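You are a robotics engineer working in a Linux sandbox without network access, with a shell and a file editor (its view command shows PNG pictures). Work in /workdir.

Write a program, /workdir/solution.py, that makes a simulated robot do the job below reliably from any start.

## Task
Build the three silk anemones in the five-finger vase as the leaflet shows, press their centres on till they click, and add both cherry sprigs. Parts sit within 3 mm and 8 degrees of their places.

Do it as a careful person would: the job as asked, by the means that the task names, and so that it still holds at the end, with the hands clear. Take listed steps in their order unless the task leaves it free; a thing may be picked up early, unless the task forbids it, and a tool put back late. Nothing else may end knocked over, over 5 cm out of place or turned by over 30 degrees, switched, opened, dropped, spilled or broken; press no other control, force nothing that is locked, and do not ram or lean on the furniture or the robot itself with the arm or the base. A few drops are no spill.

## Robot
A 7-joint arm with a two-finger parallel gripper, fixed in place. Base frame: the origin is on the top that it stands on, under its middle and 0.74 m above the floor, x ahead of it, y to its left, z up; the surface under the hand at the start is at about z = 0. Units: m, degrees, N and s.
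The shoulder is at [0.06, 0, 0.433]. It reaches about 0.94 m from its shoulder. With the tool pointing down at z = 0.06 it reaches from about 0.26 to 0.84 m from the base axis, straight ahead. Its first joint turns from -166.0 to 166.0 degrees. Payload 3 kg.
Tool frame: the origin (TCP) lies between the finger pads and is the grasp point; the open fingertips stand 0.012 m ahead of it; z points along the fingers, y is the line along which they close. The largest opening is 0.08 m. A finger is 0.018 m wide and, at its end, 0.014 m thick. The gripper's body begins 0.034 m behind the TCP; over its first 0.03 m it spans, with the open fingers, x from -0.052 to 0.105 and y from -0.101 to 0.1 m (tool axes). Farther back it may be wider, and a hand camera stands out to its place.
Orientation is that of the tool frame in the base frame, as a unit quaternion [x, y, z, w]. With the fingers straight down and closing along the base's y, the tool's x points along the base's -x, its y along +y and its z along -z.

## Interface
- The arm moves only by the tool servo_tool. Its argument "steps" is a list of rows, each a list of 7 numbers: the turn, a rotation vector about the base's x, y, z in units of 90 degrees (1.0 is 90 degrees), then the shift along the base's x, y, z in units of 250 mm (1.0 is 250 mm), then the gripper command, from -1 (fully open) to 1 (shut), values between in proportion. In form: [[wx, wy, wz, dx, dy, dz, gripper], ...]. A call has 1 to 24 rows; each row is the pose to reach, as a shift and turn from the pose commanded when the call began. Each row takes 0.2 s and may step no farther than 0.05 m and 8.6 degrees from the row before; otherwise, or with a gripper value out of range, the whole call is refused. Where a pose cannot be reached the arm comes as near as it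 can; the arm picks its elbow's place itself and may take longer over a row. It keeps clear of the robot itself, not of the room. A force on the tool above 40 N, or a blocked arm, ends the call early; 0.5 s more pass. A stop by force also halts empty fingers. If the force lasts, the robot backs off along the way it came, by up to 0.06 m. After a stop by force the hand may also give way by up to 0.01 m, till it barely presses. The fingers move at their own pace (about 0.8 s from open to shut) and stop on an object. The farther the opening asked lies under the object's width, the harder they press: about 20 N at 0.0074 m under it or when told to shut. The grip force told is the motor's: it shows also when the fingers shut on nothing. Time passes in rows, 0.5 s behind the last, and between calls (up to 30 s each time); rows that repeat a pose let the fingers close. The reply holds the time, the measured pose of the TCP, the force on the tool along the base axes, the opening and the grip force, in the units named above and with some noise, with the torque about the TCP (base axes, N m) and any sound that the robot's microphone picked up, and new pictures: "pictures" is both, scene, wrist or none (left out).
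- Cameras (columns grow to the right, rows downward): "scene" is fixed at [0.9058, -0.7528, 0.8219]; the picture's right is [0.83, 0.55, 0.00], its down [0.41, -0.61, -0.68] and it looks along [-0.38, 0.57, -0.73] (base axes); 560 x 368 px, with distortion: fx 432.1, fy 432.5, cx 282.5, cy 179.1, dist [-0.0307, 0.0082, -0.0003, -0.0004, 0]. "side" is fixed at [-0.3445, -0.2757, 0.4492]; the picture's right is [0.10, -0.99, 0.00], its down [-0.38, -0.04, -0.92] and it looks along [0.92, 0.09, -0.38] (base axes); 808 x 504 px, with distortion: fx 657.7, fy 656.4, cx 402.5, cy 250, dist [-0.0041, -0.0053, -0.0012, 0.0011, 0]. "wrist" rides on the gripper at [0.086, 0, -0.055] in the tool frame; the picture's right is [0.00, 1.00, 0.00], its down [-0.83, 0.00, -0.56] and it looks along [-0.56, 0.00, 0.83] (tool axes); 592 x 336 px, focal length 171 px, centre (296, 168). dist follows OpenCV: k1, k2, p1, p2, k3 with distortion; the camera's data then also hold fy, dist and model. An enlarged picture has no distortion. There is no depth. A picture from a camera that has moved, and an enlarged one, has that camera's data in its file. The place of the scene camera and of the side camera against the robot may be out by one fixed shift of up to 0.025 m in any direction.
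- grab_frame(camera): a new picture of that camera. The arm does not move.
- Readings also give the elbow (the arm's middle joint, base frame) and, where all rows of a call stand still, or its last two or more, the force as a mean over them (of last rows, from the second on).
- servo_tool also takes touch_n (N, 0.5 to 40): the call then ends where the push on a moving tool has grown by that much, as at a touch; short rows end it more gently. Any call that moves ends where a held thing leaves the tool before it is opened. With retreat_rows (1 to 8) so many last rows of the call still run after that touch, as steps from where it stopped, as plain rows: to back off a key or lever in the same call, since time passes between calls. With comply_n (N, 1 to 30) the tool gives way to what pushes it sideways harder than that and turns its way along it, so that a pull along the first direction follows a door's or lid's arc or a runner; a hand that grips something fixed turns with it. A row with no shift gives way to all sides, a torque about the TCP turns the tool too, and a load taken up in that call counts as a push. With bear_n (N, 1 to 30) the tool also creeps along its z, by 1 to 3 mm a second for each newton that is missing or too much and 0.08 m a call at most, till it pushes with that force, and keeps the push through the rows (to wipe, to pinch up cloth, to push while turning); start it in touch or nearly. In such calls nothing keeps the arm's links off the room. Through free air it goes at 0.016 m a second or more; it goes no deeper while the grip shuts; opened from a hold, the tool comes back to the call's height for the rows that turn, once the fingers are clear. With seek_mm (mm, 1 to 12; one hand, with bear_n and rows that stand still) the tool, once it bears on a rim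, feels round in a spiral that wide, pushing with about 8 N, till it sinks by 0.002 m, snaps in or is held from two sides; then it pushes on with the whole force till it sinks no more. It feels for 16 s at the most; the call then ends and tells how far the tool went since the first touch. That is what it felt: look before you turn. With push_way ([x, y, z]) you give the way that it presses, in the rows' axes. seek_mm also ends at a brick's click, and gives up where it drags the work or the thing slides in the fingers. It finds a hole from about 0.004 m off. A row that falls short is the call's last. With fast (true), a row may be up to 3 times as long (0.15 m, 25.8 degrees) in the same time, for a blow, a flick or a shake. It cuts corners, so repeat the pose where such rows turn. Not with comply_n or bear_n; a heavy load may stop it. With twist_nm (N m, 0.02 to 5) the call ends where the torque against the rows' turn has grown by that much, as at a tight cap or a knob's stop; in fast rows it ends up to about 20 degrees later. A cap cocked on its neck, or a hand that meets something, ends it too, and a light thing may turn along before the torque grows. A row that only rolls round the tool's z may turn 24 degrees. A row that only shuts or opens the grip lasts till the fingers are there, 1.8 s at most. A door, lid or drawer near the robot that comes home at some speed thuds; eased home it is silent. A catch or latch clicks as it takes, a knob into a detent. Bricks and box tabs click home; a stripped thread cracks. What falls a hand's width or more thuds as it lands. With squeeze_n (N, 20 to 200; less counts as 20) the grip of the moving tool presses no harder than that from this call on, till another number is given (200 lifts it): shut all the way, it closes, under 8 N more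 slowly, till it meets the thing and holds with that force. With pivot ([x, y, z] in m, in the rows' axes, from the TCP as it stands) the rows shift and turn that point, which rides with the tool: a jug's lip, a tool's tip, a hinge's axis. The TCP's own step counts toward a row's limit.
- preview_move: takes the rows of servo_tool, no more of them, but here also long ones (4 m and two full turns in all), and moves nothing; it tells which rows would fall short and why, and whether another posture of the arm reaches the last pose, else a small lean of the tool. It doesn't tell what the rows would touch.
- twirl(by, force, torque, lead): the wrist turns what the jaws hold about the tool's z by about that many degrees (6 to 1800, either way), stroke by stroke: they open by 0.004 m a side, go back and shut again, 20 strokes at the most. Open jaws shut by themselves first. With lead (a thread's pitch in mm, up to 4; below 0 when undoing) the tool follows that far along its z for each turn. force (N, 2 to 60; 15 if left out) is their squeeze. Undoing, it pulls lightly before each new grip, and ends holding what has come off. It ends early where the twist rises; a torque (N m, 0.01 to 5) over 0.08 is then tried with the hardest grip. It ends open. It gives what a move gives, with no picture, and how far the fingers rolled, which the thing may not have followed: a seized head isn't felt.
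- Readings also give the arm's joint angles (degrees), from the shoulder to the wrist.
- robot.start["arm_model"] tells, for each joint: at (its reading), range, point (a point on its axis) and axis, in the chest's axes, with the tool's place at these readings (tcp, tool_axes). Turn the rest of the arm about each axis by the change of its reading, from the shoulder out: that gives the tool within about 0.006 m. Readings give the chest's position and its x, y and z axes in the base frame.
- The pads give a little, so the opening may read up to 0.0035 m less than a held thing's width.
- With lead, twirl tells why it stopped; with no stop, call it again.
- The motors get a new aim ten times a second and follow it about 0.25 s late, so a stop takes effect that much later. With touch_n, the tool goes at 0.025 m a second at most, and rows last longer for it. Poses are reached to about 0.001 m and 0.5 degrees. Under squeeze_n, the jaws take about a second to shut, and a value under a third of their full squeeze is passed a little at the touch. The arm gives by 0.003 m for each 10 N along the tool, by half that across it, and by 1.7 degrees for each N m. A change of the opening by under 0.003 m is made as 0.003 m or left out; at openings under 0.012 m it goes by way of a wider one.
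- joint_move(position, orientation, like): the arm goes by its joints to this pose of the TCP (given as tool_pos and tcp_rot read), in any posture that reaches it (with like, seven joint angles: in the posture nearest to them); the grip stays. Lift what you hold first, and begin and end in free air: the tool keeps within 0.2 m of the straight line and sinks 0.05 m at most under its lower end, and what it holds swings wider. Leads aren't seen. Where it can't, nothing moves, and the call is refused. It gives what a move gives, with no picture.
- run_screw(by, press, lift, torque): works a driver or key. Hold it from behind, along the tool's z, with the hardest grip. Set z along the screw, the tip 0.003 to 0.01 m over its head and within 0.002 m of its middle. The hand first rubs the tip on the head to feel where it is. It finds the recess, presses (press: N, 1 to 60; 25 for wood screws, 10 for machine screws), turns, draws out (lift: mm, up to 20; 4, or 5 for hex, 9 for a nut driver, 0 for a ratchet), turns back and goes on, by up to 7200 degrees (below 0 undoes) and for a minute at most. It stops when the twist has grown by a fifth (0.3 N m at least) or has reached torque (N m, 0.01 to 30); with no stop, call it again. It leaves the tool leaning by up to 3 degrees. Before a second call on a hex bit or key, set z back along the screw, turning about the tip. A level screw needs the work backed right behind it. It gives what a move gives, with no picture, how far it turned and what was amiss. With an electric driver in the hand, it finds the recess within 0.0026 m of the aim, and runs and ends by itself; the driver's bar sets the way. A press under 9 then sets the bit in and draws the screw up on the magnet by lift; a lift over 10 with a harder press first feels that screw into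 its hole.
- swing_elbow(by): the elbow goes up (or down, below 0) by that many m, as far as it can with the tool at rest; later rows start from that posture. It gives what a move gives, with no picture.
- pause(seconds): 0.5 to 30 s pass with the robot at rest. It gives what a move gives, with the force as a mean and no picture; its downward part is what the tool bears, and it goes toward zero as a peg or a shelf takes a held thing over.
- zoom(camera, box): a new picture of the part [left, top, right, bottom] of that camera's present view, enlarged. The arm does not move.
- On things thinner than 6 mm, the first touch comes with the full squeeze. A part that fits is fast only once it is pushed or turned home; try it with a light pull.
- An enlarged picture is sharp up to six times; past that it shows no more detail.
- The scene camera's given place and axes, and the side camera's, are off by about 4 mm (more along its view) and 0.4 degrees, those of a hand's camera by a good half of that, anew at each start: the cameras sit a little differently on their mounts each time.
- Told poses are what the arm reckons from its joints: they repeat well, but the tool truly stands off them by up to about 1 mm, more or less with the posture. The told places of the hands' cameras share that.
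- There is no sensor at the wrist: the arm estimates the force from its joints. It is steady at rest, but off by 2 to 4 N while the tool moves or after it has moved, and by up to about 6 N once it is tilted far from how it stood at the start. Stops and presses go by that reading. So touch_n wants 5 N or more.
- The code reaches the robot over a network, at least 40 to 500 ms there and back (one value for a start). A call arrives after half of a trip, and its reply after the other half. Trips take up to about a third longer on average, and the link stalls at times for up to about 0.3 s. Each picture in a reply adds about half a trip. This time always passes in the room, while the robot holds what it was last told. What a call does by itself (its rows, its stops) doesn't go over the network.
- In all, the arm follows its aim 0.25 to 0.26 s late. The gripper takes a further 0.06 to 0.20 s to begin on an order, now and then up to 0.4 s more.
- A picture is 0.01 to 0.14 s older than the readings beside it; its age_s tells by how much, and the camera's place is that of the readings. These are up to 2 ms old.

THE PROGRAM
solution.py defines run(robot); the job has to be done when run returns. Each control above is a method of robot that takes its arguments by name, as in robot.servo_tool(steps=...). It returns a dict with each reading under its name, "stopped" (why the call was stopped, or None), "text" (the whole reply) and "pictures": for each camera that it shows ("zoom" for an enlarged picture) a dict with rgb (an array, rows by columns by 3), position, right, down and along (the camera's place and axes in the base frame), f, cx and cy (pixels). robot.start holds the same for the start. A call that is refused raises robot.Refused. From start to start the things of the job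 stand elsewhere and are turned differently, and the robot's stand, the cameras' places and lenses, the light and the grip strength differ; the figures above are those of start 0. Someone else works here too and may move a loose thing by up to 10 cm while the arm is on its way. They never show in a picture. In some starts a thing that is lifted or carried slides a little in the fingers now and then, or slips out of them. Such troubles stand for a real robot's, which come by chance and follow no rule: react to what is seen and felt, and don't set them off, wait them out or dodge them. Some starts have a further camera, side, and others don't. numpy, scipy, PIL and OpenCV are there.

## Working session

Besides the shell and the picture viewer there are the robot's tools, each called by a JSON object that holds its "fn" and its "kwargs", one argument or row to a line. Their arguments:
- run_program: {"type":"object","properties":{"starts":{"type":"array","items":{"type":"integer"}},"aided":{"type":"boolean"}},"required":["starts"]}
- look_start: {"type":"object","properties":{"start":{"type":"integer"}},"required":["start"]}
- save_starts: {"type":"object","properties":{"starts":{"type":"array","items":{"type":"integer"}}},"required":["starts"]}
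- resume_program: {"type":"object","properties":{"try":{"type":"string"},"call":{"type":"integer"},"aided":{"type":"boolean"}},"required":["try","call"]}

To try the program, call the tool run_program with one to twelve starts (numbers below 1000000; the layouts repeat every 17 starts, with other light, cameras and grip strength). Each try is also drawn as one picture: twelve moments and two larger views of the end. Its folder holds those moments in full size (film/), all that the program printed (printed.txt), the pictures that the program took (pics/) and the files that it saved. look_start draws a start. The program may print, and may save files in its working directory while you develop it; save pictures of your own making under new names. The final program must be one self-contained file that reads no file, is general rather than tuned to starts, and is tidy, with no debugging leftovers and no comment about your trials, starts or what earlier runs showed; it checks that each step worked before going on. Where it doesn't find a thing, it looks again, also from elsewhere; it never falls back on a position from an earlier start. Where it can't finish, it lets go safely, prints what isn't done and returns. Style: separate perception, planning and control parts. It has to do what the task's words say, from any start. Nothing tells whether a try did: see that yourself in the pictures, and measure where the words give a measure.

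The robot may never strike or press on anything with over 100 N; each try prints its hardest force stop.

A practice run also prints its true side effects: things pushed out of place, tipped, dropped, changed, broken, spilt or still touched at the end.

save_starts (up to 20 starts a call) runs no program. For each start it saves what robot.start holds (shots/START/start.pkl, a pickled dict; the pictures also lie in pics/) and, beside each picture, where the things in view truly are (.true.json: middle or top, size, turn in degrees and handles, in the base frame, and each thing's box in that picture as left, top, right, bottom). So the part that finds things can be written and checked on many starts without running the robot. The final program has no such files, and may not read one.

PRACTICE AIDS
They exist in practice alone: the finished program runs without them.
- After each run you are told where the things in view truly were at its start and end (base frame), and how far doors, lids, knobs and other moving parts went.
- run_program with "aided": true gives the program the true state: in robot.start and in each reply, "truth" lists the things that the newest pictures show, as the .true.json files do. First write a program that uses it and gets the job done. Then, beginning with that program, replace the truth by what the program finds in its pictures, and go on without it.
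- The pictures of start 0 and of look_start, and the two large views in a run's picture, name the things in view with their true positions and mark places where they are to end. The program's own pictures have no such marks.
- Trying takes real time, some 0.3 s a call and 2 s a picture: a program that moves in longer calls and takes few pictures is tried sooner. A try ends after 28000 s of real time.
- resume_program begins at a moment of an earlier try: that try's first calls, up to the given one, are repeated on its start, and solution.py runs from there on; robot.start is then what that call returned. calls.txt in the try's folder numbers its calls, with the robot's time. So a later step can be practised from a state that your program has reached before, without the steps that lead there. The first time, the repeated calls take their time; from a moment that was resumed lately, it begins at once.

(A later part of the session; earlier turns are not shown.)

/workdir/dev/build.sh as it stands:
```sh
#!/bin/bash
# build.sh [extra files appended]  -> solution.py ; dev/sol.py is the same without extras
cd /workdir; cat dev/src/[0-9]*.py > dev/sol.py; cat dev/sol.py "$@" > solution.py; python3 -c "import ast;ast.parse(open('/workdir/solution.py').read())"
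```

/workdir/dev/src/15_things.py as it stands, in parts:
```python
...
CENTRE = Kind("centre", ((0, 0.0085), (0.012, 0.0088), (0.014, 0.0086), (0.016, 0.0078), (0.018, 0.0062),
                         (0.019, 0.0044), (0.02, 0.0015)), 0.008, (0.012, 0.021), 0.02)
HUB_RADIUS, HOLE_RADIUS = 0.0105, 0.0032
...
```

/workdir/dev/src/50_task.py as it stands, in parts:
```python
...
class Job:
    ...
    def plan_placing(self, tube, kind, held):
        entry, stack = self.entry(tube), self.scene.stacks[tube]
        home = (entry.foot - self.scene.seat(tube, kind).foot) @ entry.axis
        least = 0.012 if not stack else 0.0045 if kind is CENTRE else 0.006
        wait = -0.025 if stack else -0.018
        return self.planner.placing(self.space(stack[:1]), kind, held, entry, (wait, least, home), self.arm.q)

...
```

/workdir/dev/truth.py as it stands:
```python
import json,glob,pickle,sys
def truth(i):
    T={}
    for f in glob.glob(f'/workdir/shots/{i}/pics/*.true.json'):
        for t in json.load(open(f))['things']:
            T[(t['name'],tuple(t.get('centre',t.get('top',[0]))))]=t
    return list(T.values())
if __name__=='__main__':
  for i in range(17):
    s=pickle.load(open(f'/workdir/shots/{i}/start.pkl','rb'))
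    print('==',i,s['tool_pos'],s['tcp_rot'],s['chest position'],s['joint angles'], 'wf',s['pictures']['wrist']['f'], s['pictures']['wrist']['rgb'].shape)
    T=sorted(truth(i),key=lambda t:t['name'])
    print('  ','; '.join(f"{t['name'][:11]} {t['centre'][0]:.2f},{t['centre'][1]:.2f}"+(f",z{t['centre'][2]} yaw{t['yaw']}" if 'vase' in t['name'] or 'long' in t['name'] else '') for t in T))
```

```bash
cd /workdir; cat dev/src/24_fit.py dev/src/26_parts.py
```

```text
# ======================================================================================
# Perception: fitting known shapes to the edges in close pictures
# ======================================================================================

@dataclass
class Edge:
    """Points on one edge of a thing, in the base frame, with their outward normals in a picture."""
    points: np.ndarray
    normals: np.ndarray
    colour: str = None       # what lies inside it
    darker: bool = False     # whether the inside has to be darker than the outside
    weight: float = 1.0      # the share it has in the fit
    rough: bool = False      # only good for finding the thing, not for measuring it

    def only(self, keep):
        return replace(self, points=self.points[keep], normals=self.normals[keep],
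                       weight=self.weight * np.mean(keep) if len(keep) else 0.0)


def loop_edge(picture, points, **traits):
    uv = picture.project(points)
    normals = unit((np.roll(uv, -1, 0) - np.roll(uv, 1, 0))[:, ::-1] * [1, -1])
    return Edge(points, normals * np.sign(np.sum(normals * (uv - uv.mean(0)))), **traits)


def circle_edge(picture, spot, height, radius, count=40, **traits):
    return loop_edge(picture, circle(spot.at(height), spot.axis, radius, count), **traits)


def outline_edge(picture, spot, outline, count=56, **traits):
    """The silhouette of a convex round shape."""
    points = np.vstack([circle(spot.at(height), spot.axis, radius, 60) for height, radius in outline])
    uv = picture.project(points)
    hull = cv2.convexHull(uv.astype(np.float32), returnPoints=False)[:, 0]
    hull = np.append(hull, hull[0])
    run = np.append(0, np.cumsum(np.linalg.norm(np.diff(uv[hull], axis=0), axis=1)))
    even = np.linspace(0, run[-1], count, endpoint=False)
    return loop_edge(picture, np.stack([np.interp(even, run, points[hull, i]) for i in range(3)], 1), **traits)


def covered(picture, points, spot, outline, grow=0.0004):
    """Which points appear inside the silhouette of a convex round shape."""
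    shape = np.vstack([circle(spot.at(height), spot.axis, radius + grow, 24) for height, radius in outline])
    hull = cv2.convexHull(picture.project(shape).astype(np.float32))
    return np.array([cv2.pointPolygonTest(hull, (float(u), float(v)), False) > 0
                     for u, v in picture.project(points)], bool)


def seen_through(picture, points, spot, height, radius):
    """Which points are seen through a round opening above them."""
    way = picture.eye - points
    middle = spot.at(height)
    crossing = points + way * ((middle - points) @ spot.axis / (way @ spot.axis))[:, None]
    return np.linalg.norm(crossing - middle, axis=1) < radius


def hidden_by(spheres, eye, points):
    """Which points lie behind any of the spheres."""
    if not len(spheres) or not len(points):
        return np.zeros(len(points), bool)
    way, rel = points - eye, spheres[:, :3] - eye
    length = np.linalg.norm(way, axis=1)[:, None]
    along = way @ rel.T / length
    return np.any((np.sum(rel * rel, 1) - along ** 2 < spheres[:, 3] ** 2) & (along < length) & (along > 0), 1)


def contrast(picture, image, uv, normals, span, darker):
    """Strength, 0 to 1, of the step in colour across each place."""
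    inner, outer = picture.sample(image, uv - span * normals), picture.sample(image, uv + span * normals)
    step = (outer - inner) / (inner + outer + 16).mean(-1, keepdims=True) * 2
    size = np.maximum(step.mean(-1), 0) if darker else np.sqrt(np.mean(step * step, -1))
    return size * size / (size * size + 0.012)


def best_shift(picture, edges, radius):
    """The shift in pixels, within a radius, at which the edges match the picture best."""
    step = max(radius / 14, 0.8)
    shifts = np.mgrid[-14:15, -14:15].reshape(2, -1).T * step
    shifts = shifts[np.linalg.norm(shifts, axis=1) <= radius]
    image = cv2.GaussianBlur(picture.smooth, (0, 0), 0.45 * step)
    score = -0.06 * np.sum(shifts ** 2, 1) / radius ** 2 * sum(edge.weight for edge in edges)
    for edge in edges:
        uv = picture.project(edge.points) + shifts[:, None]
        span = (3.0 if edge.rough else 1.1) * step + 0.5
        strength = contrast(picture, image, uv, edge.normals, span, edge.darker)
        if edge.colour:
            inner, outer = (picture.sample(picture.colour(edge.colour), uv + side * (span + 1) * edge.normals)
                            for side in (-1, 1))
            strength *= (0.2 + 0.8 * inner) * (1 - 0.5 * outer)
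        score += edge.weight * (strength * picture.inside(uv)).mean(1)
    return shifts[score.argmax()]


def nearest_steps(picture, edge, radius):
    """Where the edge lies in the picture, looking along each normal, and how strong it is there."""
    uv = picture.project(edge.points)
    offsets = np.arange(-radius - 1.5, radius + 1.6, 0.5)
    profile = picture.sample(picture.smooth, uv[:, None] + offsets[:, None] * edge.normals[:, None])
    step = profile[:, 4:] - profile[:, :-4]
    size = np.maximum(step.mean(-1), 0) if edge.darker else np.linalg.norm(step, axis=-1)
    offsets = offsets[2:-2]
    best = 1 + (size * np.exp(-0.5 * (offsets / radius) ** 2))[:, 1:-1].argmax(1)
    before, peak, after = (size[np.arange(len(uv)), best + i] for i in (-1, 0, 1))
    nudge = 0.5 * (before - after) / np.minimum(before - 2 * peak + after, -1e-6)
    found = uv + (offsets[best] + 0.5 * np.clip(nudge, -1.5, 1.5))[:, None] * edge.normals
    strength = contrast(picture, picture.smooth, found, edge.normals, 1.5, edge.darker) * (np.abs(nudge) < 1.5)
    if edge.colour:
        strength *= 0.15 + 0.85 * picture.sample(picture.colour(edge.colour), found - 2.5 * edge.normals)
    return found, strength


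class Fit:
    """Moves a shape, within what is known of it beforehand, till its edges lie on the pictures'.

    edges_of(picture, move) gives the edges of the shape after the rigid move (a Pose). The shape
    may shift along and turn about the axes of `frame` by about `spread` (three lengths, three
    angles in degrees); with camera_spread the hand camera's mounting error is fitted as well.
    """

    def __init__(self, edges_of, pictures, frame, spread, camera_spread=np.zeros(6), blockers=()):
        self.edges_of, self.pictures, self.frame, self.blockers = edges_of, pictures, frame, blockers
        self.spread = np.concatenate([spread, camera_spread]) * np.tile(np.repeat([1, np.pi / 180], 3), 2)
        self.first_error = pictures[0].error
        self.x = np.zeros(12)
        self.support = self.visible = 0.0

    @property
    def move(self):
        return self._move(self.x)

    @property
    def camera_error(self):
        return self.first_error + (self.x * self.spread)[6:]

    def _move(self, x):
        shift, spin = (x * self.spread)[:6].reshape(2, 3) @ self.frame.R.T
        R = turn(spin)
        return Pose(self.frame.p + shift - R @ self.frame.p, R)

    def _edges(self, picture):
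        whole = self.edges_of(picture, self.move)
        edges = [edge.only(picture.inside(picture.project(edge.points), 3) & ~picture.behind_hand(edge.points)
                           & ~hidden_by(self.blockers, picture.eye, edge.points)) for edge in whole]
        return [edge for edge in edges if len(edge.points) > 2]

    def _solve(self, matches, tolerance):
        """Matches: picture, points, places found, normals, weights. Returns the misses in pixels."""
        unmoved = [self.move.to_tool(match[1]) for match in matches]
        weights = np.concatenate([match[4] for match in matches])

        def misses(x):
            move = self._move(x)
            if self.spread[6:].any():
                for picture in self.pictures:
                    picture.correct(self.first_error + (x * self.spread)[6:])
            return np.concatenate([np.sum((picture.project(move.to_base(points)) - found) * normals, 1)
                                   for points, (picture, _, found, normals, _) in zip(unmoved, matches)])
        miss = misses(self.x)
        slope = np.stack([(misses(self.x + 1e-3 * nudge) - miss) / 1e-3 if spread else 0 * miss
                          for nudge, spread in zip(np.eye(12), self.spread)], 1)
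        change = np.zeros(12)
        for _ in range(6):
            trust = weights * 24 / (1 + ((miss + slope @ change) / tolerance) ** 2) / tolerance ** 2
            change = -np.linalg.solve(slope.T @ (trust[:, None] * slope) + np.eye(12), slope.T @ (trust * miss) + self.x)
        self.x = self.x + change
        return misses(self.x)

    def search(self, radius):
        """Coarse step: shift the edges as a whole, by up to this many metres."""
        matches = []
        for picture in self.pictures:
            edges = self._edges(picture)
            if edges:
                points = np.vstack([edge.points for edge in edges])
                pixels = max(radius * picture.scale(points.mean(0)), 3.0)
                found = picture.project(points) + best_shift(picture, edges, pixels)
                matches += [(picture, points, found, np.broadcast_to(way, found.shape),
                             np.full(len(points), (pixels / 14 + 1) ** -2 * pixels ** 2 / len(points)))
                            for way in np.eye(2)]
        if matches:
            self._solve(matches, pixels)
        return self

    def refine(self, radii=(4.0, 2.5, 2.0)):
        """Fine steps: draw each edge point to the nearest step in colour."""
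        for radius in radii:
            matches, whole = [], 0.0
            for picture in self.pictures:
                for edge in self._edges(picture):
                    if not edge.rough:
                        found, strength = nearest_steps(picture, edge, radius)
                        matches.append((picture, edge.points, found, edge.normals,
                                        strength * edge.weight / len(found)))
                        whole += edge.weight
            if not matches:
                self.support = self.visible = 0.0
                break
            miss = self._solve(matches, radius / 3)
            self.support = np.concatenate([match[4] for match in matches]) @ (np.abs(miss) < 1.3) / whole
            self.visible = whole / len(self.pictures)
        return self

    def run(self, radius):
        return self.search(radius).search(radius / 4).refine()


def mouth_edges(picture, mouth, empty=True):
    edges = [circle_edge(picture, mouth, 0.0, Vase.RIM_RADIUS, 32, weight=0.4)]
    if empty:
        bore = circle_edge(picture, mouth, -Vase.FUNNEL_DEPTH, Vase.BORE_RADIUS, 24, darker=True, weight=0.6)
        edges.append(bore.only(seen_through(picture, bore.points, mouth, 0.0, Vase.FUNNEL_RADIUS)))
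    return edges


def fit_vase(vase, pictures, radius, camera_spread=np.zeros(6), filled=(), blockers=()):
    """The vase as the pictures show it, and the fit."""
    def edges_of(picture, move):
        return [edge for tube in range(5)
                for edge in mouth_edges(picture, vase.mouth(tube).in_base(move), tube not in filled)]
    spread = [radius, radius, 0, 0, 0, 300 * radius]
    fit = Fit(edges_of, pictures, Pose(vase.middle, np.eye(3)), spread, camera_spread, blockers).run(radius)
    fit.refine()
    return Vase(fit.move.to_base(vase.middle), vase.yaw + rotvec_of(fit.move.R)[2]), fit


def rod_edges(picture, spot, pieces, low, **traits):
    """The silhouette of convex pieces on one axis, from a height up; each piece has a weight."""
    edges = []
    for outline, weight in pieces:
        if outline[-1][0] > low + 0.002:
            cut = ((low, outline[0][1]),) + outline[1:] if outline[0][0] < low else outline
            edge = outline_edge(picture, spot, cut, **traits)
            keep = (edge.points - spot.foot) @ spot.axis > (low + 0.0005 if low else -1)
            for other, _ in pieces:
                if other is not outline and other[-1][0] > low + 0.002:
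                    keep &= ~covered(picture, edge.points, spot, other)
            edges.append(replace(edge.only(keep), weight=weight))
    return edges


def part_edges(picture, part, spot):
    """The edges of a part that stands at this spot."""
    kind = part.kind
    if kind in STEMS:
        shaft = ((0, SHAFT_RADIUS), kind.outline[1])
        return rod_edges(picture, spot, [(shaft, 0.35), (kind.outline[1:4], 0.25), (kind.outline[4:], 0.4)],
                         part.sunk, colour="green")
    if kind is SPRIG:
        head = outline_edge(picture, spot, kind.outline[2:], colour="pink", weight=0.3, rough=True)
        shaft = rod_edges(picture, spot, [(((0, 0.0037), (0.066, SHAFT_RADIUS)), 1.0)], part.sunk, darker=True)[0]
        shaft = shaft.only(~covered(picture, shaft.points, spot, kind.outline[2:], 0.003))
        return [head, replace(shaft, weight=1.0)]
    if kind is CENTRE:
        return [outline_edge(picture, spot, kind.outline, darker=True)]
    hole = circle_edge(picture, spot, kind.rise, HOLE_RADIUS, 24, darker=True, weight=0.4)
    if kind is CALYX:
        return [circle_edge(picture, spot, kind.rise, 0.0135, 64, colour="green", weight=0.6), hole]
    hub = circle_edge(picture, spot, kind.rise, HUB_RADIUS, 48, weight=0.6)
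    petals = outline_edge(picture, spot, [(height - 0.001, radius - 0.001) for height, radius in kind.outline[1:]],
                          colour=part.colour if part.colour in COLOURS else "plain", weight=0.6, rough=True)
    return [petals] + [edge.only(seen_through(picture, edge.points, spot, kind.height - 0.001, kind.radius - 0.001))
                       for edge in (hub, hole)]


def fit_part(part, pictures, frame, spread, radius, blockers=()):
    """Where the pictures show the part, and the fit."""
    fit = Fit(lambda picture, move: part_edges(picture, part, part.spot.in_base(move)),
              pictures, frame, spread, blockers=blockers).run(radius)
    return part.spot.in_base(fit.move), fit


def fit_mouth(mouth, pictures, radius, blockers=()):
    fit = Fit(lambda picture, move: mouth_edges(picture, mouth.in_base(move)), pictures,
              Pose(mouth.foot, np.eye(3)), [radius / 2, radius / 2, 0.0002, 0, 0, 0], blockers=blockers).run(radius)
    return mouth.in_base(fit.move), fit


def fit_pin(stack, pictures, radius, blockers=()):
    """Where the stem stands, seen by its pin and by the topmost of the parts on it."""
    stem, top = stack[0], stack[-1]

    def edges_of(picture, move):
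        spot = stem.spot.in_base(move)
        if top is stem:
            return part_edges(picture, stem, spot)
        pin = stem.kind.outline[4:]
        low = (top.spot.at(top.kind.rise) - stem.spot.foot) @ stem.spot.axis
        edges = rod_edges(picture, spot, [(pin, 1.0)], low, colour="green")
        return edges + [replace(edge, weight=edge.weight * 0.5).only(~covered(picture, edge.points, spot, pin))
                        for edge in part_edges(picture, top, top.spot.in_base(move))]
    frame = Pose(stem.spot.at(stem.sunk), frame_about(stem.spot.axis))
    fit = Fit(edges_of, pictures, frame, [radius / 4, radius / 4, 0.0003, 0.7, 0.7, 0], blockers=blockers).run(radius)
    return stem.spot.in_base(fit.move), fit


def fit_on_pin(part, stem, pictures, blockers=()):
    """How high and how level a part sits on a pin."""
    def edges_of(picture, move):
        return [edge.only(~covered(picture, edge.points, stem.spot, stem.kind.outline[4:]) | (part.kind is CENTRE))
                for edge in part_edges(picture, part, part.spot.in_base(move))]
    frame = Pose(part.spot.foot, frame_about(stem.spot.axis))
    fit = Fit(edges_of, pictures, frame, [0.0003, 0.0003, 0.005, 5, 5, 0], blockers=blockers).run(0.008)
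    return part.spot.in_base(fit.move), fit


# ======================================================================================
# Perception: what is known of the room
# ======================================================================================

@dataclass
class Scene:
    table: Table
    vase: Vase = None
    rack: Rack = None
    leaflet: Leaflet = None
    loose: list = field(default_factory=list)
    stacks: list = field(default_factory=lambda: [[] for _ in range(5)])   # what each tube holds, from below

    @property
    def parts(self):
        return self.loose + [part for stack in self.stacks for part in stack]

    def spheres(self, without=()):
        things = [thing for thing in [self.vase, self.rack, self.leaflet] + self.parts
                  if thing is not None and not any(thing is other for other in without)]
        return np.vstack([robot_stand()] + [thing.spheres() for thing in things])

    def walls(self):
        """The room's walls run along the table behind the leaflet and past the end it stands at."""
        table = self.table
        along, across = np.sign(table.local(self.leaflet.middle + self.leaflet.across * Leaflet.DEPTH))
        plate = np.array(STAND)[CORNERS, np.arange(3)]
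        end = max(table.half[0] + 0.07, (along * table.local(plate)[:, 0]).max() + 0.03)
        return [(table.place(0.0, across * table.half[1]), -across * table.across),
                (table.place(along * end, 0.0), -along * table.along)]

    def seat(self, tube, kind):
        """Where the next part of this tube belongs."""
        stack = self.stacks[tube]
        if not stack:
            mouth = self.vase.mouth(tube)
            return Spot(mouth.at(-Vase.DEPTH), mouth.axis)
        stem = stack[0]
        return Spot(stem.spot.at(stem.kind.height - PIN_LENGTH + sum(part.kind.rise for part in stack)),
                    stem.spot.axis)

    def move_stack(self, tube, move):
        for part in self.stacks[tube]:
            part.spot = part.spot.in_base(move)

    def move_vase(self, vase):
        spin = turn(UP * ((vase.yaw - self.vase.yaw + np.pi / 2) % np.pi - np.pi / 2))
        move = Pose(vase.middle - spin @ self.vase.middle, spin)
        self.vase = Vase(vase.middle, self.vase.yaw + rotvec_of(spin)[2])
        for tube in range(5):
            self.move_stack(tube, move)
```

```bash
cd /workdir; cat dev/src/30_kinematics.py; cat dev/fake.py dev/data.py dev/mont.py
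```

```text
# ======================================================================================
# Planning: the arm's kinematics and its shape
# ======================================================================================

def spins(axis, angles):
    """Rotations about one axis by many angles."""
    k = np.cross(np.eye(3), axis)
    angles = np.asarray(angles)[..., None, None]
    return np.eye(3) + np.sin(angles) * k + (1 - np.cos(angles)) * (k @ k)


def apply(rotations, vectors):
    return (rotations @ np.asarray(vectors)[..., None])[..., 0]


def swing(axis, start, end):
    """Angle about the axis that turns start towards end."""
    start, end = (v - np.multiply.outer(v @ axis, axis) for v in (start, end))
    return np.arctan2(np.cross(start, end) @ axis, np.sum(start * end, -1))


def swings_to_dot(axis, vector, other, value):
    """Both angles about the axis after which vector . other is the value; NaN if none."""
    fixed = (vector @ axis) * (other @ axis)
    size = np.linalg.norm(np.cross(vector, axis), axis=-1) * np.linalg.norm(np.cross(other, axis), axis=-1)
    ratio = (value - fixed) / np.maximum(size, 1e-12)
    spread = np.where(np.abs(ratio) <= 1, np.arccos(np.clip(ratio, -1, 1)), np.nan)
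    middle = swing(axis, vector, other)
    return middle + spread, middle - spread


class Kinematics:
    """Forward and inverse kinematics from the arm's own description; angles in radians."""

    SQUARE = np.radians([0.0, 0.0, 0.0, 90.0, 0.0, 90.0, 0.0])   # upper arm up, forearm level
    ROLLS = np.radians(np.arange(-204.0, 119.0, 4.0))
    # Spheres round the links in the square posture: link, middle from the shoulder, radius.
    SPHERES = np.array([
        (0, 0.0, 0.0, -0.27, 0.075), (0, -0.07, 0.0, -0.29, 0.085), (0, 0.0, 0.0, -0.21, 0.066),
        (0, 0.0, 0.0, -0.15, 0.063), (1, 0.0, -0.02, -0.08, 0.064), (1, 0.0, -0.03, 0.0, 0.063),
        (1, 0.0, -0.075, 0.0, 0.06), (2, 0.0, 0.03, 0.0, 0.063), (2, 0.0, 0.075, 0.0, 0.06),
        (2, 0.0, 0.02, 0.08, 0.064), (2, 0.0, 0.0, 0.16, 0.062),
        (3, 0.0, 0.0, 0.23, 0.065), (3, 0.083, 0.06, 0.316, 0.062), (4, 0.083, -0.06, 0.316, 0.062),
        (4, 0.17, 0.0, 0.398, 0.065), (5, 0.24, 0.0, 0.398, 0.06), (5, 0.3, 0.05, 0.398, 0.05),
        (5, 0.35, 0.08, 0.398, 0.04), (5, 0.4, 0.085, 0.398, 0.04), (5, 0.4665, 0.078, 0.398, 0.056),
        (5, 0.4665, 0.035, 0.398, 0.056), (6, 0.4665, -0.005, 0.398, 0.056),
        (6, 0.51, -0.005, 0.398, 0.056), (6, 0.5545, 0.0, 0.435, 0.05), (6, 0.5545, 0.0, 0.385, 0.05)])
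    TRUNK, FOREARM = slice(0, 11), slice(16, None)

    def __init__(self, start):
        model = start["arm_model"]
        chest = Pose(np.array(start["chest position"]), np.array(start["chest axes"]).T)
        self.limits = np.radians(model["range"])
        self.rest = np.radians(model["at"])
        self.points = chest.to_base(model["point"])
        self.axes = unit(np.array(model["axis"]) @ chest.R.T)
        self.tool = Pose(chest.to_base(model["tcp"]), chest.R @ np.array(model["tool_axes"]).T)
        R, t = self.links(self.SQUARE)
        self.tool = Pose(R[7] @ self.tool.p + t[7], R[7] @ self.tool.R)
        self.points, self.axes = apply(R[:7], self.points) + t[:7], apply(R[:7], self.axes)
        self.rest = self.SQUARE
        self.shoulder, self.elbow, self.wrist = self.points[[1, 3, 5]]

    def links(self, q):
        """Turn and shift of the base and of each link."""
        q = np.asarray(q)
        R, t = [np.broadcast_to(np.eye(3), q.shape[:-1] + (3, 3))], [np.zeros(q.shape[:-1] + (3,))]
        for i in range(7):
            step = spins(self.axes[i], q[..., i] - self.rest[i])
            t.append(t[-1] + apply(R[-1], self.points[i] - step @ self.points[i]))
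            R.append(R[-1] @ step)
        return np.stack(R, -3), np.stack(t, -2)

    def forward(self, q):
        R, t = self.links(q)
        return Pose(R[..., 7, :, :] @ self.tool.p + t[..., 7, :], R[..., 7, :, :] @ self.tool.R)

    def spheres(self, q):
        R, t = self.links(q)
        link = self.SPHERES[:, 0].astype(int)
        return apply(R[..., link, :, :], self.shoulder + self.SPHERES[:, 1:4]) + t[..., link, :]

    def inverse(self, pose, margin=np.radians(1.5), rolls=ROLLS):
        """The postures that reach the pose, one row each, sampled over the last joint."""
        a, shoulder, wrist = self.axes, self.shoulder, self.wrist
        whole = pose.R @ self.tool.R.T
        undo = spins(a[6], -rolls)
        R = whole @ undo
        centre = pose.p + (self.points[6] + undo @ (wrist - self.points[6]) - self.tool.p) @ whole.T
        upper, fore = shoulder - self.elbow, wrist - self.elbow
        span = np.sum((centre - shoulder) ** 2, -1)
        bends = swings_to_dot(a[3], fore, upper, (upper @ upper + fore @ fore - span) / 2)
        seen = apply(np.swapaxes(R, -1, -2), shoulder - centre)
        found = []
        for q4 in bends:
            R4 = spins(a[3], q4)
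            held = self.elbow + np.swapaxes(R4, -1, -2) @ upper - wrist
            for q6 in swings_to_dot(a[5], seen, a[4], held @ a[4]):
                R6 = spins(a[5], q6)
                q5 = swing(a[4], apply(R6, seen), held)
                R123 = R @ np.swapaxes(R4 @ spins(a[4], q5) @ R6, -1, -2)
                arm = R123 @ a[2]
                for q2 in swings_to_dot(a[1], a[2], a[0], arm @ a[0]):
                    R2 = spins(a[1], q2)
                    q1 = swing(a[0], R2 @ a[2], arm)
                    rest = np.swapaxes(spins(a[0], q1) @ R2, -1, -2) @ R123
                    q3 = swing(a[2], a[1], rest @ a[1])
                    found.append(np.stack([q1, q2, q3, q4, q5, q6, rolls], -1))
        q = np.concatenate(found) + self.SQUARE
        middle = self.limits.mean(1)
        q = (q - middle + np.pi) % (2 * np.pi) - np.pi + middle
        return q[np.all((q > self.limits[:, 0] + margin) & (q < self.limits[:, 1] - margin), 1)]

    def strain(self, q):
        """Low for an upright, untwisted posture that is far from the joints' ends."""
        room = np.minimum(q - self.limits[:, 0], self.limits[:, 1] - q)
        tight = np.maximum(0, 1 - room / np.radians(10)) ** 2
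        stretched = np.maximum(0, 1 - (q[..., 3] - np.radians(27)) / np.radians(25)) ** 2
        lean = np.sin(q[..., 1]) * np.sin(q[..., 2])
        return 0.25 * q[..., 2] ** 2 + 6 * lean ** 2 + 0.25 * q[..., 4] ** 2 + tight.sum(-1) + stretched


def hand_boxes(opening):
    """The hand as boxes in the tool frame: low corner and high corner. The first two are the pads."""
    y = opening / 2
    fingers = [((-0.009, y, -0.009), (0.009, y + 0.015, 0.012)),
               ((-0.0105, y, -0.02), (0.0105, y + 0.023, -0.005)),
               ((-0.0105, y, -0.036), (0.0105, y + 0.027, -0.018))]
    boxes = []
    for low, high in fingers:
        boxes += [(low, high), ((low[0], -high[1], low[2]), (high[0], -low[1], high[2]))]
    return np.array(boxes + [
        ((-0.021, -0.102, -0.125), (0.021, 0.104, -0.034)), ((-0.031, -0.05, -0.11), (0.031, 0.05, -0.06)),
        ((-0.053, -0.03, -0.082), (-0.02, 0.03, -0.044)), ((0.074, -0.014, -0.085), (0.107, 0.014, -0.046)),
        ((0.02, -0.007, -0.102), (0.08, 0.007, -0.068)), ((-0.044, -0.044, -0.17), (0.044, 0.044, -0.106)),
        ((0.0, -0.086, -0.152), (0.075, 0.0, -0.106))])


CORNERS = np.array([(i, j, k) for i in (0, 1) for j in (0, 1) for k in (0, 1)])


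def box_gaps(boxes, points):
    """Distance from each point (last axis but one) to the nearest of the boxes."""
    best = np.full(points.shape[:-1], np.inf, np.float32)
    points = points.astype(np.float32)
    for low, high in boxes.astype(np.float32):
        out = np.maximum(np.maximum(low - points, points - high), 0)
        np.minimum(best, np.einsum("...i,...i->...", out, out), out=best)
    return np.sqrt(best)


STAND = ((-0.24, -0.13, 0.07), (0.155, 0.22, 0.1))   # the plate that carries the arm, as a box


def robot_stand():
    """The plate that carries the arm and the round foot under it, as spheres."""
    corner = np.array([-0.235, -0.118, 0.086])
    plate = sheet(corner, [0.378, 0, 0], [0, 0.325, 0], 0.014)
    rim = np.any((plate[:, :2] < plate[:, :2].min(0) + 1e-6) | (plate[:, :2] > plate[:, :2].max(0) - 1e-6), 1)
    top = sheet(corner - [0, 0, 0.012] + [0.02, 0.02, 0], [0.338, 0, 0], [0, 0.285, 0], 0.03)
    foot = circle(np.array([0.0, 0.0, 0.035]), UP, 0.105, 36)
    mast = segment([-0.19, 0.17, 0.1], [-0.19, 0.17, 0.9], 0.04)
    return np.vstack([balls(plate[rim], 0.016), balls(top, 0.03), balls(foot, 0.03), balls(mast, 0.04)])


class Space:
    """Obstacles (spheres, walls and the table top) and the gaps that the robot keeps from them."""

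    ARM_MARGIN = 0.012       # extra room for the links, as the arm picks its elbow's place itself
    TABLE_CREDIT = 0.004     # the table's height is known better than the places of things

    def __init__(self, kinematics, spheres, walls=()):
        self.kin, self.spheres, self.walls = kinematics, spheres, list(walls)

    def _near(self, points, reach):
        points = points.reshape(-1, 3)
        centres = self.spheres[:, :3]
        inside = np.all((centres > points.min(0) - reach) & (centres < points.max(0) + reach), 1)
        return self.spheres[inside]

    def hand_gap(self, poses, opening, load=None, low_pads=False):
        """Least gap of the hand (and of the load's boxes) for each of many poses."""
        boxes = hand_boxes(opening) if load is None else np.vstack([hand_boxes(opening), load])
        corners = boxes[:, CORNERS, np.arange(3)]
        corners = poses.p[:, None, None] + np.einsum("nij,bcj->nbci", poses.R, corners)
        gap = corners[:, 2 if low_pads else 0:, :, 2].min((1, 2)) + self.TABLE_CREDIT
        for point, normal in self.walls:
            gap = np.minimum(gap, ((corners - point) @ normal).min((1, 2)))
        for at in range(0, len(gap), 32):
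            some = slice(at, at + 32)
            near = self._near(corners[some], 0.06)
            if len(near):
                local = (near[:, :3] - poses.p[some, None]) @ poses.R[some]
                gap[some] = np.minimum(gap[some], (box_gaps(boxes, local) - near[:, 3]).min(1))
        return np.minimum(gap, 0.05)

    def arm_gap(self, q, opening=0.08):
        """Least gap of the links from the room, and of the hand and forearm from the trunk."""
        kin = self.kin
        centres, radii = kin.spheres(q), kin.SPHERES[:, 4]
        trunk, moving = centres[:, kin.TRUNK], centres[:, kin.TRUNK.stop:]
        sizes = radii[kin.TRUNK.stop:] + self.ARM_MARGIN
        gap = (moving[..., 2] - sizes).min(1)
        for point, normal in self.walls:
            gap = np.minimum(gap, ((moving - point) @ normal - sizes).min(1))
        near = self._near(moving, 0.13)
        if len(near):
            square = (moving ** 2).sum(-1)[..., None] + (near[:, :3] ** 2).sum(-1) - 2 * moving @ near[:, :3].T
            gap = np.minimum(gap, ((np.sqrt(np.maximum(square, 0)) - near[:, 3]).min(2) - sizes).min(1))
        apart = np.linalg.norm(centres[:, kin.FOREARM, None] - trunk[:, None], axis=-1)
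        gap = np.minimum(gap, (apart - radii[kin.FOREARM, None] - radii[kin.TRUNK]).min((1, 2)) - 0.005)
        tool = kin.forward(q)
        own = box_gaps(hand_boxes(opening), (trunk - tool.p[:, None]) @ tool.R) - radii[kin.TRUNK]
        return np.minimum(np.minimum(gap, own.min(1) - 0.008), 0.05)

    def gap(self, q, opening, load=None):
        return np.minimum(self.arm_gap(q, opening), self.hand_gap(self.kin.forward(q), opening, load))

    def sight_gap(self, eyes, target):
        """How far the line from each eye to the target passes from the obstacles."""
        near = self._near(np.vstack([eyes, target]), 0.04)
        if not len(near):
            return np.full(len(eyes), 0.05)
        way = eyes - target
        rel = near[:, :3] - target
        share = np.clip(rel @ way.T / np.sum(way * way, 1), 0, 1)
        return (np.linalg.norm(rel[:, None] - share[..., None] * way, axis=-1) - near[:, 3:]).min(0)

    def posture(self, poses, opening, near, need=0.003):
        """The best posture at the first pose from which the arm can follow the others: (cost, q)."""
        kin = self.kin
        q = kin.inverse(poses[0])
        if not len(q):
            return None
        cost = kin.strain(q) + 0.03 * np.sum((q - near) ** 2, 1)
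        best = np.argsort(cost)[:24]
        q, cost = q[best], cost[best]
        gap = self.arm_gap(q, opening)
        for pose in poses[1:]:
            later = kin.inverse(pose)
            if not len(later):
                return None
            apart = np.abs(q[:, None] - later)
            apart[..., [0, 2]] *= np.clip(np.abs(q[:, None, 1:2]) * 2, 0.3, 1)
            follow = later[apart.max(2).argmin(1)]
            gap = np.minimum(gap, self.arm_gap(follow, opening))
            cost = cost + 0.5 * kin.strain(follow) + np.where(apart.max(2).min(1) > 0.45, np.inf, 0)
        cost = np.where(gap >= need, cost + np.maximum(0, 1 - gap / 0.025) ** 2, np.inf)
        return (cost.min(), q[cost.argmin()]) if np.isfinite(cost.min()) else None


class PathPlanner:
    """Short ways through joint space, over lifted postures where the straight one is blocked."""

    MARGIN = 0.022

    def __init__(self, space, opening, load=None):
        self.space, self.kin, self.opening, self.load = space, space.kin, opening, load

    def _steps(self, a, b):
        lever = np.array([0.7, 0.7, 0.4, 0.5, 0.3, 0.35, 0.12])
        return np.linspace(a, b, int(np.abs(b - a) @ lever / 0.015) + 3)

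    def _free(self, a, b, gap_a, gap_b):
        """Near an end that stands closer to things than the margin, that much gap will do."""
        q = self._steps(a, b)
        tool = self.kin.forward(q)
        ends = [np.linalg.norm(tool.p - tool.p[i], axis=1)
                + 0.1 * np.linalg.norm(tool.R - tool.R[i], axis=(1, 2)) for i in (0, -1)]
        need = np.minimum(self.MARGIN, np.minimum(gap_a + 0.12 * ends[0], gap_b + 0.12 * ends[1]) - 0.002)
        for some in (slice(2, None, 5), slice(None)):
            if len(q[some]) and np.any(self.space.gap(q[some], self.opening, self.load) < need[some]):
                return False
        return True

    def _lifted(self, q):
        pose = self.kin.forward(q)
        out = unit((pose.p - self.kin.shoulder) * [1, 1, 0])
        reach = (pose.p - self.kin.shoulder) @ out
        upright = frame_about(-pose.R[:, 2]).T @ pose.R
        found = []
        for height in (0.05, 0.1, 0.16, 0.23, 0.32):
            ease = out * np.clip(np.clip(reach, 0.38, 0.65) - reach, -height, height)
            for option in (pose.shifted(UP * height), pose.shifted(-pose.R[:, 2] * height),
                           pose.shifted(UP * height + ease), Pose(pose.p + UP * height + ease, upright)):
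                options = self.kin.inverse(option, np.radians(2.5))
                if len(options) and option.p[2] < 0.56:
                    found.append(options[(np.sum((options - q) ** 2, 1) + 0.3 * self.kin.strain(options)).argmin()])
        return found

    def _scattered(self, start, goal, count):
        random = np.random.default_rng(count)
        q = start + random.random((count, 1)) * (goal - start)
        q += random.normal(0, 1, (count, 7)) * [0.3, 0.35, 0.2, 0.4, 0.25, 0.4, 0.6]
        return list(np.clip(q, self.kin.limits[:, 0] + 0.05, self.kin.limits[:, 1] - 0.05))

    def _search(self, nodes):
        gaps = self.space.gap(nodes, self.opening, self.load)
        keep = (gaps > 0.012) | (np.arange(len(nodes)) < 2)
        nodes, gaps = nodes[keep], gaps[keep]
        places = self.kin.forward(nodes).p
        length = (np.linalg.norm((nodes[:, None] - nodes) * [1, 1, 0.6, 0.8, 0.5, 0.6, 0.3], axis=-1)
                  + 4 * np.linalg.norm(places[:, None] - places, axis=-1) + 0.25)
        checked = set()
        for _ in range(160):
            cost, before = dijkstra(length, indices=0, return_predecessors=True)
            if not np.isfinite(cost[1]):
                return None
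            way = [1]
            while way[0] != 0:
                way.insert(0, before[way[0]])
            for i, j in zip(way, way[1:]):
                if (i, j) not in checked and not self._free(nodes[i], nodes[j], gaps[i], gaps[j]):
                    length[i, j] = length[j, i] = 0
                    break
                checked.add((i, j))
            else:
                return list(nodes[way])
        return None

    def _hops(self, a, b):
        """Split a straight joint move till the tool stays near its straight line."""
        p = self.kin.forward(np.linspace(a, b, 9)).p
        bulge = np.linalg.norm(p - np.linspace(p[0], p[-1], 9), axis=1).max()
        if bulge < 0.09 and p[:, 2].min() > min(p[0, 2], p[-1, 2]) - 0.025 and np.abs(b - a).max() < 2.4:
            return [b]
        return self._hops(a, (a + b) / 2) + self._hops((a + b) / 2, b)

    def plan(self, start, goal):
        """The postures to pass through, the goal last; None if there is no way."""
        gaps = self.space.gap(np.array([start, goal]), self.opening, self.load)
        way = [start, goal] if self._free(start, goal, *gaps) else None
        if way is None:
            nodes = [start, goal] + self._lifted(start) + self._lifted(goal)
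            way = self._search(np.array(nodes)) or self._search(np.array(nodes + self._scattered(start, goal, 60)))
        return way and [q for a, b in zip(way, way[1:]) for q in self._hops(a, b)]
"""Dry run of the start: kinematic fake robot that replays survey pictures."""
from data import *
import time
class Fake:
    class Refused(Exception): pass
    def __init__(s,i): s.start=start(i); s.o=dict(s.start); s.P=survey(i); s.k=0
    def joint_move(s,position,orientation,like):
        s.o=dict(s.o); s.o.update({'tool_pos':position,'tcp_rot':orientation,'joint angles':like}); return s.o
    def zoom(s,camera,box): s.k+=1; return {'pictures':{'zoom':s.P[(s.k-1)%6].data}}
def make(i):
    """A job whose scene comes from the stored survey, with the rack's things from the truth."""
    f=Fake(i); j=S.Job(f); P=f.P; s=j.scene; s.table=S.find_table(P); s.leaflet=S.find_leaflet(P,s.table); s.vase=S.find_vase(P,s.table); s.rack=S.find_rack(P,s.table,s.vase)
    K={'long flower stem':S.LONG_STEM,'short flower stem':S.SHORT_STEM,'cherry blossom sprig':S.SPRIG}
    s.loose=[S.Part(K[o['name']],'green',S.Spot(np.array([*o['centre'][:2],0.006]),S.UP),0.018) for o in truth(i) if o['name'] in K]
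    s.loose+=S.find_loose(P,s.table,s.spheres()); return j
if __name__=='__main__':
  for i in (map(int,sys.argv[1:]) if sys.argv[1:] else range(17)):
    j=make(i); s=j.scene; out=[]; t=time.time(); j.overview()
    for tube,kind,colour in S.STEPS:
        parts=[p for p in s.loose if p.kind is kind and colour in (None,p.colour)]; done=False; why=''
        for pitch in S.PITCHES:
            pl=j.plan_placing(tube,kind,S.held_spot(kind,pitch))
            if not pl: why+='p'; continue
            plans=[x for x in [(j.planner.grasp(j.space([p]),p,pitch,j.arm.q),p) for p in parts] if x[0]]
            if not plans: why+='g'; continue
            plan,part=min(plans,key=lambda x:x[0].cost)
            try:
                j.arm.opening=S.open_width(kind); j.travel(plan); s.loose.remove(part); j.part,j.held=part,S.held_spot(kind,pitch); j.arm.opening=np.mean(kind.widths); j.travel(pl)
            except S.Trouble as e: why+='NOWAY'
            d=(j.entry(tube).foot-pl.work.to_base(S.held_spot(kind,pitch).foot))@j.entry(tube).axis
            j.part=j.held=None; part.spot=s.seat(tube,kind); s.stacks[tube].append(part); done=True
            out.append(f"{kind.name[:2]}{tube}"+(f"/{pitch}{why}" if why else '')+f"({plan.cost:.0f},{pl.cost:.0f}"+(f",d{d*1e3:.0f})" if kind in(S.SPRIG,) or (i==2) else ')')); break
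        if not done:
            out.append(f"{kind.name[:2]}{tube} FAIL {why} {[p.spot.foot.round(2) for p in parts]}")
            if parts: part=parts[0]; s.loose.remove(part); part.spot=s.seat(tube,kind); s.stacks[tube].append(part)
    print(i,f"{time.time()-t:.0f}s",len(s.loose),' '.join(out),flush=True)
import pickle,glob,sys,numpy as np,cv2,importlib
sys.path.insert(0,'/workdir/dev')
import sol as S
from truth import truth
def start(i): return pickle.load(open(f'/workdir/shots/{i}/start.pkl','rb'))
def survey(i):
    f=glob.glob(f'/workdir/runs/00[78]_start{i}/survey.pkl')[0]
    return [S.Picture(d,None,S.Pose(p,R),o) for d,p,R,o in pickle.load(open(f,'rb'))]
def table(i): return S.find_table([S.Picture(p) for k,p in start(i)['pictures'].items() if k!='side'])
def mont(ims,cols,scale=1,name='/workdir/dev/m.png'):
    ims=[cv2.resize(i,None,fx=scale,fy=scale,interpolation=cv2.INTER_AREA if scale<1 else cv2.INTER_CUBIC) if scale!=1 else i for i in ims]
    H=max(i.shape[0] for i in ims); W=max(i.shape[1] for i in ims)
    rows=(len(ims)+cols-1)//cols
    out=np.zeros((H*rows,W*cols,3),np.uint8)
    for k,i in enumerate(ims): out[k//cols*H:k//cols*H+i.shape[0],k%cols*W:k%cols*W+i.shape[1]]=i
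    cv2.imwrite(name,out[:,:,::-1])
def dots(p,pts,im=None,col=(255,255,0),r=0):
    im=p.rgb.copy() if im is None else im
    for u,v in p.project(np.reshape(pts,(-1,3))):
        if abs(u)<1e4 and abs(v)<1e4: cv2.circle(im,(int(u),int(v)),r,col,1)
    return im
def old(f,err=None,opening=0.08):
    d=pickle.load(open('/workdir/runs/'+f+'.pkl','rb'))
    return S.Picture(d,err,S.Pose(np.array(d['tool_pos']),np.array(d['tool_R'])) if 'tool_R' in d else None,opening)
def show(p,edges,k=1,im=None,col=(255,255,0)):
    im=cv2.resize(p.rgb,None,fx=k,fy=k,interpolation=cv2.INTER_CUBIC) if im is None else im
    for e in edges:
        for u,v in p.project(e.points)*k:
            if abs(u)<1e4 and abs(v)<1e4: cv2.circle(im,(int(u),int(v)),0 if k<2 else 1,(255,0,255) if e.rough else col,-1)
    return im
import sys,cv2,numpy as np,glob
# mont.py cols scale files...
cols=int(sys.argv[1]); sc=float(sys.argv[2]); fs=sys.argv[3:]
ims=[]
for f in fs:
    i=cv2.imread(f); i=cv2.resize(i,None,fx=sc,fy=sc,interpolation=cv2.INTER_AREA if sc<1 else cv2.INTER_CUBIC)
    cv2.putText(i,f.split('/')[-1][:-4],(4,14),0,0.5,(0,255,255),1); ims.append(i)
H=max(i.shape[0] for i in ims); W=max(i.shape[1] for i in ims)
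rows=(len(ims)+cols-1)//cols
out=np.zeros((H*rows,W*cols,3),np.uint8)
for k,i in enumerate(ims): out[k//cols*H:k//cols*H+i.shape[0],k%cols*W:k%cols*W+i.shape[1]]=i
cv2.imwrite('/workdir/dev/m.png',out); print(out.shape)
```

```bash
cd /workdir; sed -i 's/(0.019, 0.0044), (0.02, 0.0015)), 0.008,/(0.019, 0.0044), (0.02, 0.0015)), 0.009,/' dev/src/15_things.py; sed -i 's/0.0045 if kind is CENTRE/0.0038 if kind is CENTRE/' dev/src/50_task.py; dev/build.sh dev/dbg.py; cd dev; python3 fake.py 3 4
```

```text
3 33s 1 lo2(3,1) sh0(3,1) sh4(3,1) ca0(0,0) ca4(0,0) ca2/-10g(2,0) la0(0,0) la4(0,0) la2(1,0) sm0/-20ggg(1,2) sm4(0,3) sm2/-20gggNOWAY(2,2) ce0(0,3) ce4(0,3) ce2(0,3) sp1(0,3,d12) sp3(2,3,d12)
4 37s 0 lo2(1,1) sh0(3,1) sh4(3,1) ca0(0,0) ca4(2,0) ca2/10gg(2,0) la0(0,0) la4/-40gggggg(1,0) la2(0,0) sm0(0,2) sm4/-20ggg(0,2) sm2(0,2) ce0(0,3) ce4(2,3) ce2/-30gggg(1,2) sp1(0,3,d23) sp3(2,3,d23)
```

{"fn": "run_program", "kwargs": {
  "starts": [3],
  "aided": true
}}

```text
start 3: the program ran to its end; ended at 65 s after 40 calls; force stops 0; side effects: fl stem2 is still touched; picture: runs/009_start3/film.png
truly, at the start (base frame, m): five-finger vase middle [0.451, -0.011, 0.04], turned 95.0 degrees; short flower stem middle [0.177, -0.204, 0.065], turned 20.0 degrees; calyx middle [0.298, -0.323, 0.005], turned -109.0 degrees; large petal ring middle [0.776, -0.167, 0.009], turned -113.0 degrees; small petal ring middle [0.55, -0.08, 0.008], turned 34.0 degrees; long flower stem middle [0.301, -0.159, 0.083], turned 20.0 degrees; calyx middle [0.349, -0.073, 0.005], turned 171.0 degrees; large petal ring middle [0.551, -0.211, 0.009], turned -157.0 degrees; small petal ring middle [0.424, -0.167, 0.008], turned 7.0 degrees; short flower stem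 middle [0.218, -0.189, 0.065], turned 20.0 degrees; calyx middle [0.207, -0.267, 0.005], turned -12.0 degrees; large petal ring middle [0.387, -0.312, 0.009], turned -149.0 degrees; small petal ring middle [0.637, -0.308, 0.008], turned -49.0 degrees; cherry blossom sprig middle [0.342, -0.144, 0.063], turned 20.0 degrees; cherry blossom sprig middle [0.259, -0.174, 0.063], turned 20.0 degrees; flower centre middle [0.326, 0.001, 0.01], turned -124.0 degrees
truly, at the end (base frame, m): five-finger vase middle [0.451, -0.011, 0.04], turned 95.0 degrees; short flower stem middle [0.177, -0.204, 0.065], turned 20.0 degrees; calyx middle [0.298, -0.323, 0.005], turned -109.0 degrees; large petal ring middle [0.776, -0.167, 0.009], turned -113.0 degrees; small petal ring middle [0.55, -0.08, 0.008], turned 34.0 degrees; long flower stem middle [0.301, -0.158, 0.128], turned 18.0 degrees; calyx middle [0.349, -0.073, 0.005], turned 171.0 degrees; large petal ring middle [0.551, -0.211, 0.009], turned -157.0 degrees; small petal ring middle [0.424, -0.167, 0.008], turned 7.0 degrees; short flower stem middle [0.218, -0.189, 0.065], turned 20.0 degrees; calyx middle [0.207, -0.267, 0.005], turned -12.0 degrees; large petal ring middle [0.387, -0.312, 0.009], turned -149.0 degrees; small petal ring middle [0.637, -0.308, 0.008], turned -49.0 degrees; cherry blossom sprig middle [0.342, -0.143, 0.063], turned 20.0 degrees; cherry blossom sprig middle [0.259, -0.174, 0.063], turned 20.0 degrees; flower centre middle [0.326, 0.001, 0.01], turned -124.0 degrees
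23.52 -166.55]; blue small ring [ 637.23 -308.58]; blue large ring [ 387.3  -312.85]; red large ring [ 777.74 -166.87]; calyx [ 208.34 -266.43]; calyx [ 297.71 -322.26]; centre [ 239.03 -330.5 ]; centre [  78.43 -329.27] vase Vase(middle=array([ 0.45, -0.01,  0.  ]), yaw=np.float64(1.6648926075633983))
[26] do_step 2 long stem None cpu 3
[26] pick long stem [ 299.58 -159.25    6.  ] pitch 0 cost 3.33 q [ -69.   16.   43.  146.  153.  -24. -172.]
[27]    ~ mean force: [-0.67, 0.41, 2.04] | joints allow a turn about the tool's z of: [290.0, -50.0] F [-0.7  0.5  2.1]
[31]   fit fit_part<measure [12] sup 0.84 vis 1.00 [ 2.42  0.29 -0.03] [-0.21 -0.59  0.  ]
[32]    ~ joints allow a turn about the tool's z of: [300.0, -80.0] F [-0.3  0.   1. ]
[33]    ~ joints allow a turn about the tool's z of: [300.0, -90.0] F [-0.7 -0.9  0.5]
[34]   fit fit_part<measure [13] sup 0.83 vis 1.00 [ 0.22 -0.18 -0.1 ] [-0.03 -0.16  0.  ]
[35]    ~ joints allow a turn about the tool's z of: [300.0, -90.0] F [-0.6 -0.8  0.6]
[36]    ~ joints allow a turn about the tool's z of: [300.0, -90.0] F [-0.6 -0.8  0.5]
[37]    ~ joints allow a turn about the tool's z of: [300.0, -90.0] F [-0.6 -0.6  1.1]
[38]    ~ joints allow a turn about the tool's z of: [300.0, -90.0] F [-0.6 -0.6  1.1]
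[39]    ~ mean force: [-0.63, -0.64, 1.14] | joints allow a turn about the tool's z of: [300.0, -90.0] F [-0.6 -0.6  1.2]
[40]    ~ joints allow a turn about the tool's z of: [300.0, -70.0] F [-1.   0.6 -0.5]
[40] pick -> w 4.6 held [ -0.6   -0.78 140.95] [ 0.  0. -1.]
[40] !! travel Trouble the arm was stopped on its way
ent call last):
  File "solution.py", line 1905, in run
    try: _runjob(robot)
         ~~~~~~~^^^^^^^
  File "solution.py", line 1842, in run
    Job(robot).run()
    ~~~~~~~~~~~~~~^^
  File "solution.py", line 1838, in run
    self.do_step(*step)
    ~~~~~~~~~~~~^^^^^^^
  File "solution.py", line 1883, in g
    try: r = f(self, *a, **k)
             ~^^^^^^^^^^^^^^^
  File "solution.py", line 1832, in do_step
    return self.place(tube)
           ~~~~~~~~~~^^^^^^
  File "solution.py", line 1883, in g
    try: r = f(self, *a, **k)
             ~^^^^^^^^^^^^^^^
  File "solution.py", line 1775, in place
    self.travel(plan)
    ~~~~~~~~~~~^^^^^^
  File "solution.py", line 1883, in g
    try: r = f(self, *a, **k)
             ~^^^^^^^^^^^^^^^
  File "solution.py", line 1625, in travel
    raise Trouble("the arm was stopped on its way")
<run_path>.Trouble: the arm was stopped on its way
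```

```bash
cd /workdir/runs/009_start3; tail -5 calls.txt | cut -c1-600; head -30 printed.txt | cut -c1-250; ls
```

```text
35 58.8 s servo_tool
36 59.9 s servo_tool
37 61.0 s servo_tool
38 62.7 s servo_tool
39 64.6 s servo_tool
[24]   fit fit_vase<calibrate [7, 8, 9, 10] sup 0.86 vis 4.32 [ 1.39 -0.28  0.  ] [ 0.   0.  -0.1] [-1.09 -0.29 -0.72] [-0.17  0.02  0.08]
[26] look_round -> long stem [ 299.58 -159.25]; short stem [ 216.82 -189.16]; short stem [ 175.44 -204.12]; sprig [ 258.2  -174.21]; sprig [ 340.96 -144.3 ]; red small ring [550.29 -79.8 ]; centre [325.94   0.83]; calyx [349.21 -72.31]; white large r
[26] do_step 2 long stem None cpu 3
[26] pick long stem [ 299.58 -159.25    6.  ] pitch 0 cost 3.33 q [ -69.   16.   43.  146.  153.  -24. -172.]
[27]    ~ mean force: [-0.67, 0.41, 2.04] | joints allow a turn about the tool's z of: [290.0, -50.0] F [-0.7  0.5  2.1]
[31]   fit fit_part<measure [12] sup 0.84 vis 1.00 [ 2.42  0.29 -0.03] [-0.21 -0.59  0.  ]
[32]    ~ joints allow a turn about the tool's z of: [300.0, -80.0] F [-0.3  0.   1. ]
[33]    ~ joints allow a turn about the tool's z of: [300.0, -90.0] F [-0.7 -0.9  0.5]
[34]   fit fit_part<measure [13] sup 0.83 vis 1.00 [ 0.22 -0.18 -0.1 ] [-0.03 -0.16  0.  ]
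[35]    ~ joints allow a turn about the tool's z of: [300.0, -90.0] F [-0.6 -0.8  0.6]
[36]    ~ joints allow a turn about the tool's z of: [300.0, -90.0] F [-0.6 -0.8  0.5]
[37]    ~ joints allow a turn about the tool's z of: [300.0, -90.0] F [-0.6 -0.6  1.1]
[38]    ~ joints allow a turn about the tool's z of: [300.0, -90.0] F [-0.6 -0.6  1.1]
[39]    ~ mean force: [-0.63, -0.64, 1.14] | joints allow a turn about the tool's z of: [300.0, -90.0] F [-0.6 -0.6  1.2]
[40]    ~ joints allow a turn about the tool's z of: [300.0, -70.0] F [-1.   0.6 -0.5]
[40] pick -> w 4.6 held [ -0.6   -0.78 140.95] [ 0.  0. -1.]
[40] !! travel Trouble the arm was stopped on its way
ent call last):
  File "solution.py", line 1905, in run
    try: _runjob(robot)
         ~~~~~~~^^^^^^^
  File "solution.py", line 1842, in run
    Job(robot).run()
    ~~~~~~~~~~~~~~^^
  File "solution.py", line 1838, in run
    self.do_step(*step)
    ~~~~~~~~~~~~^^^^^^^
  File "solution.py", line 1883, in g
    try: r = f(self, *a, **k)
             ~^^^^^^^^^^^^^^^
calls.txt
f007.png
f008.png
f009.png
f010.png
f012.png
f013.png
film
film.png
p001.pkl
p002.pkl
p003.pkl
p004.pkl
p005.pkl
p006.pkl
p007.pkl
p008.pkl
p009.pkl
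p010.pkl
p011.pkl
p012.pkl
p013.pkl
pics
printed.txt
solution.py
state0026.pkl
```

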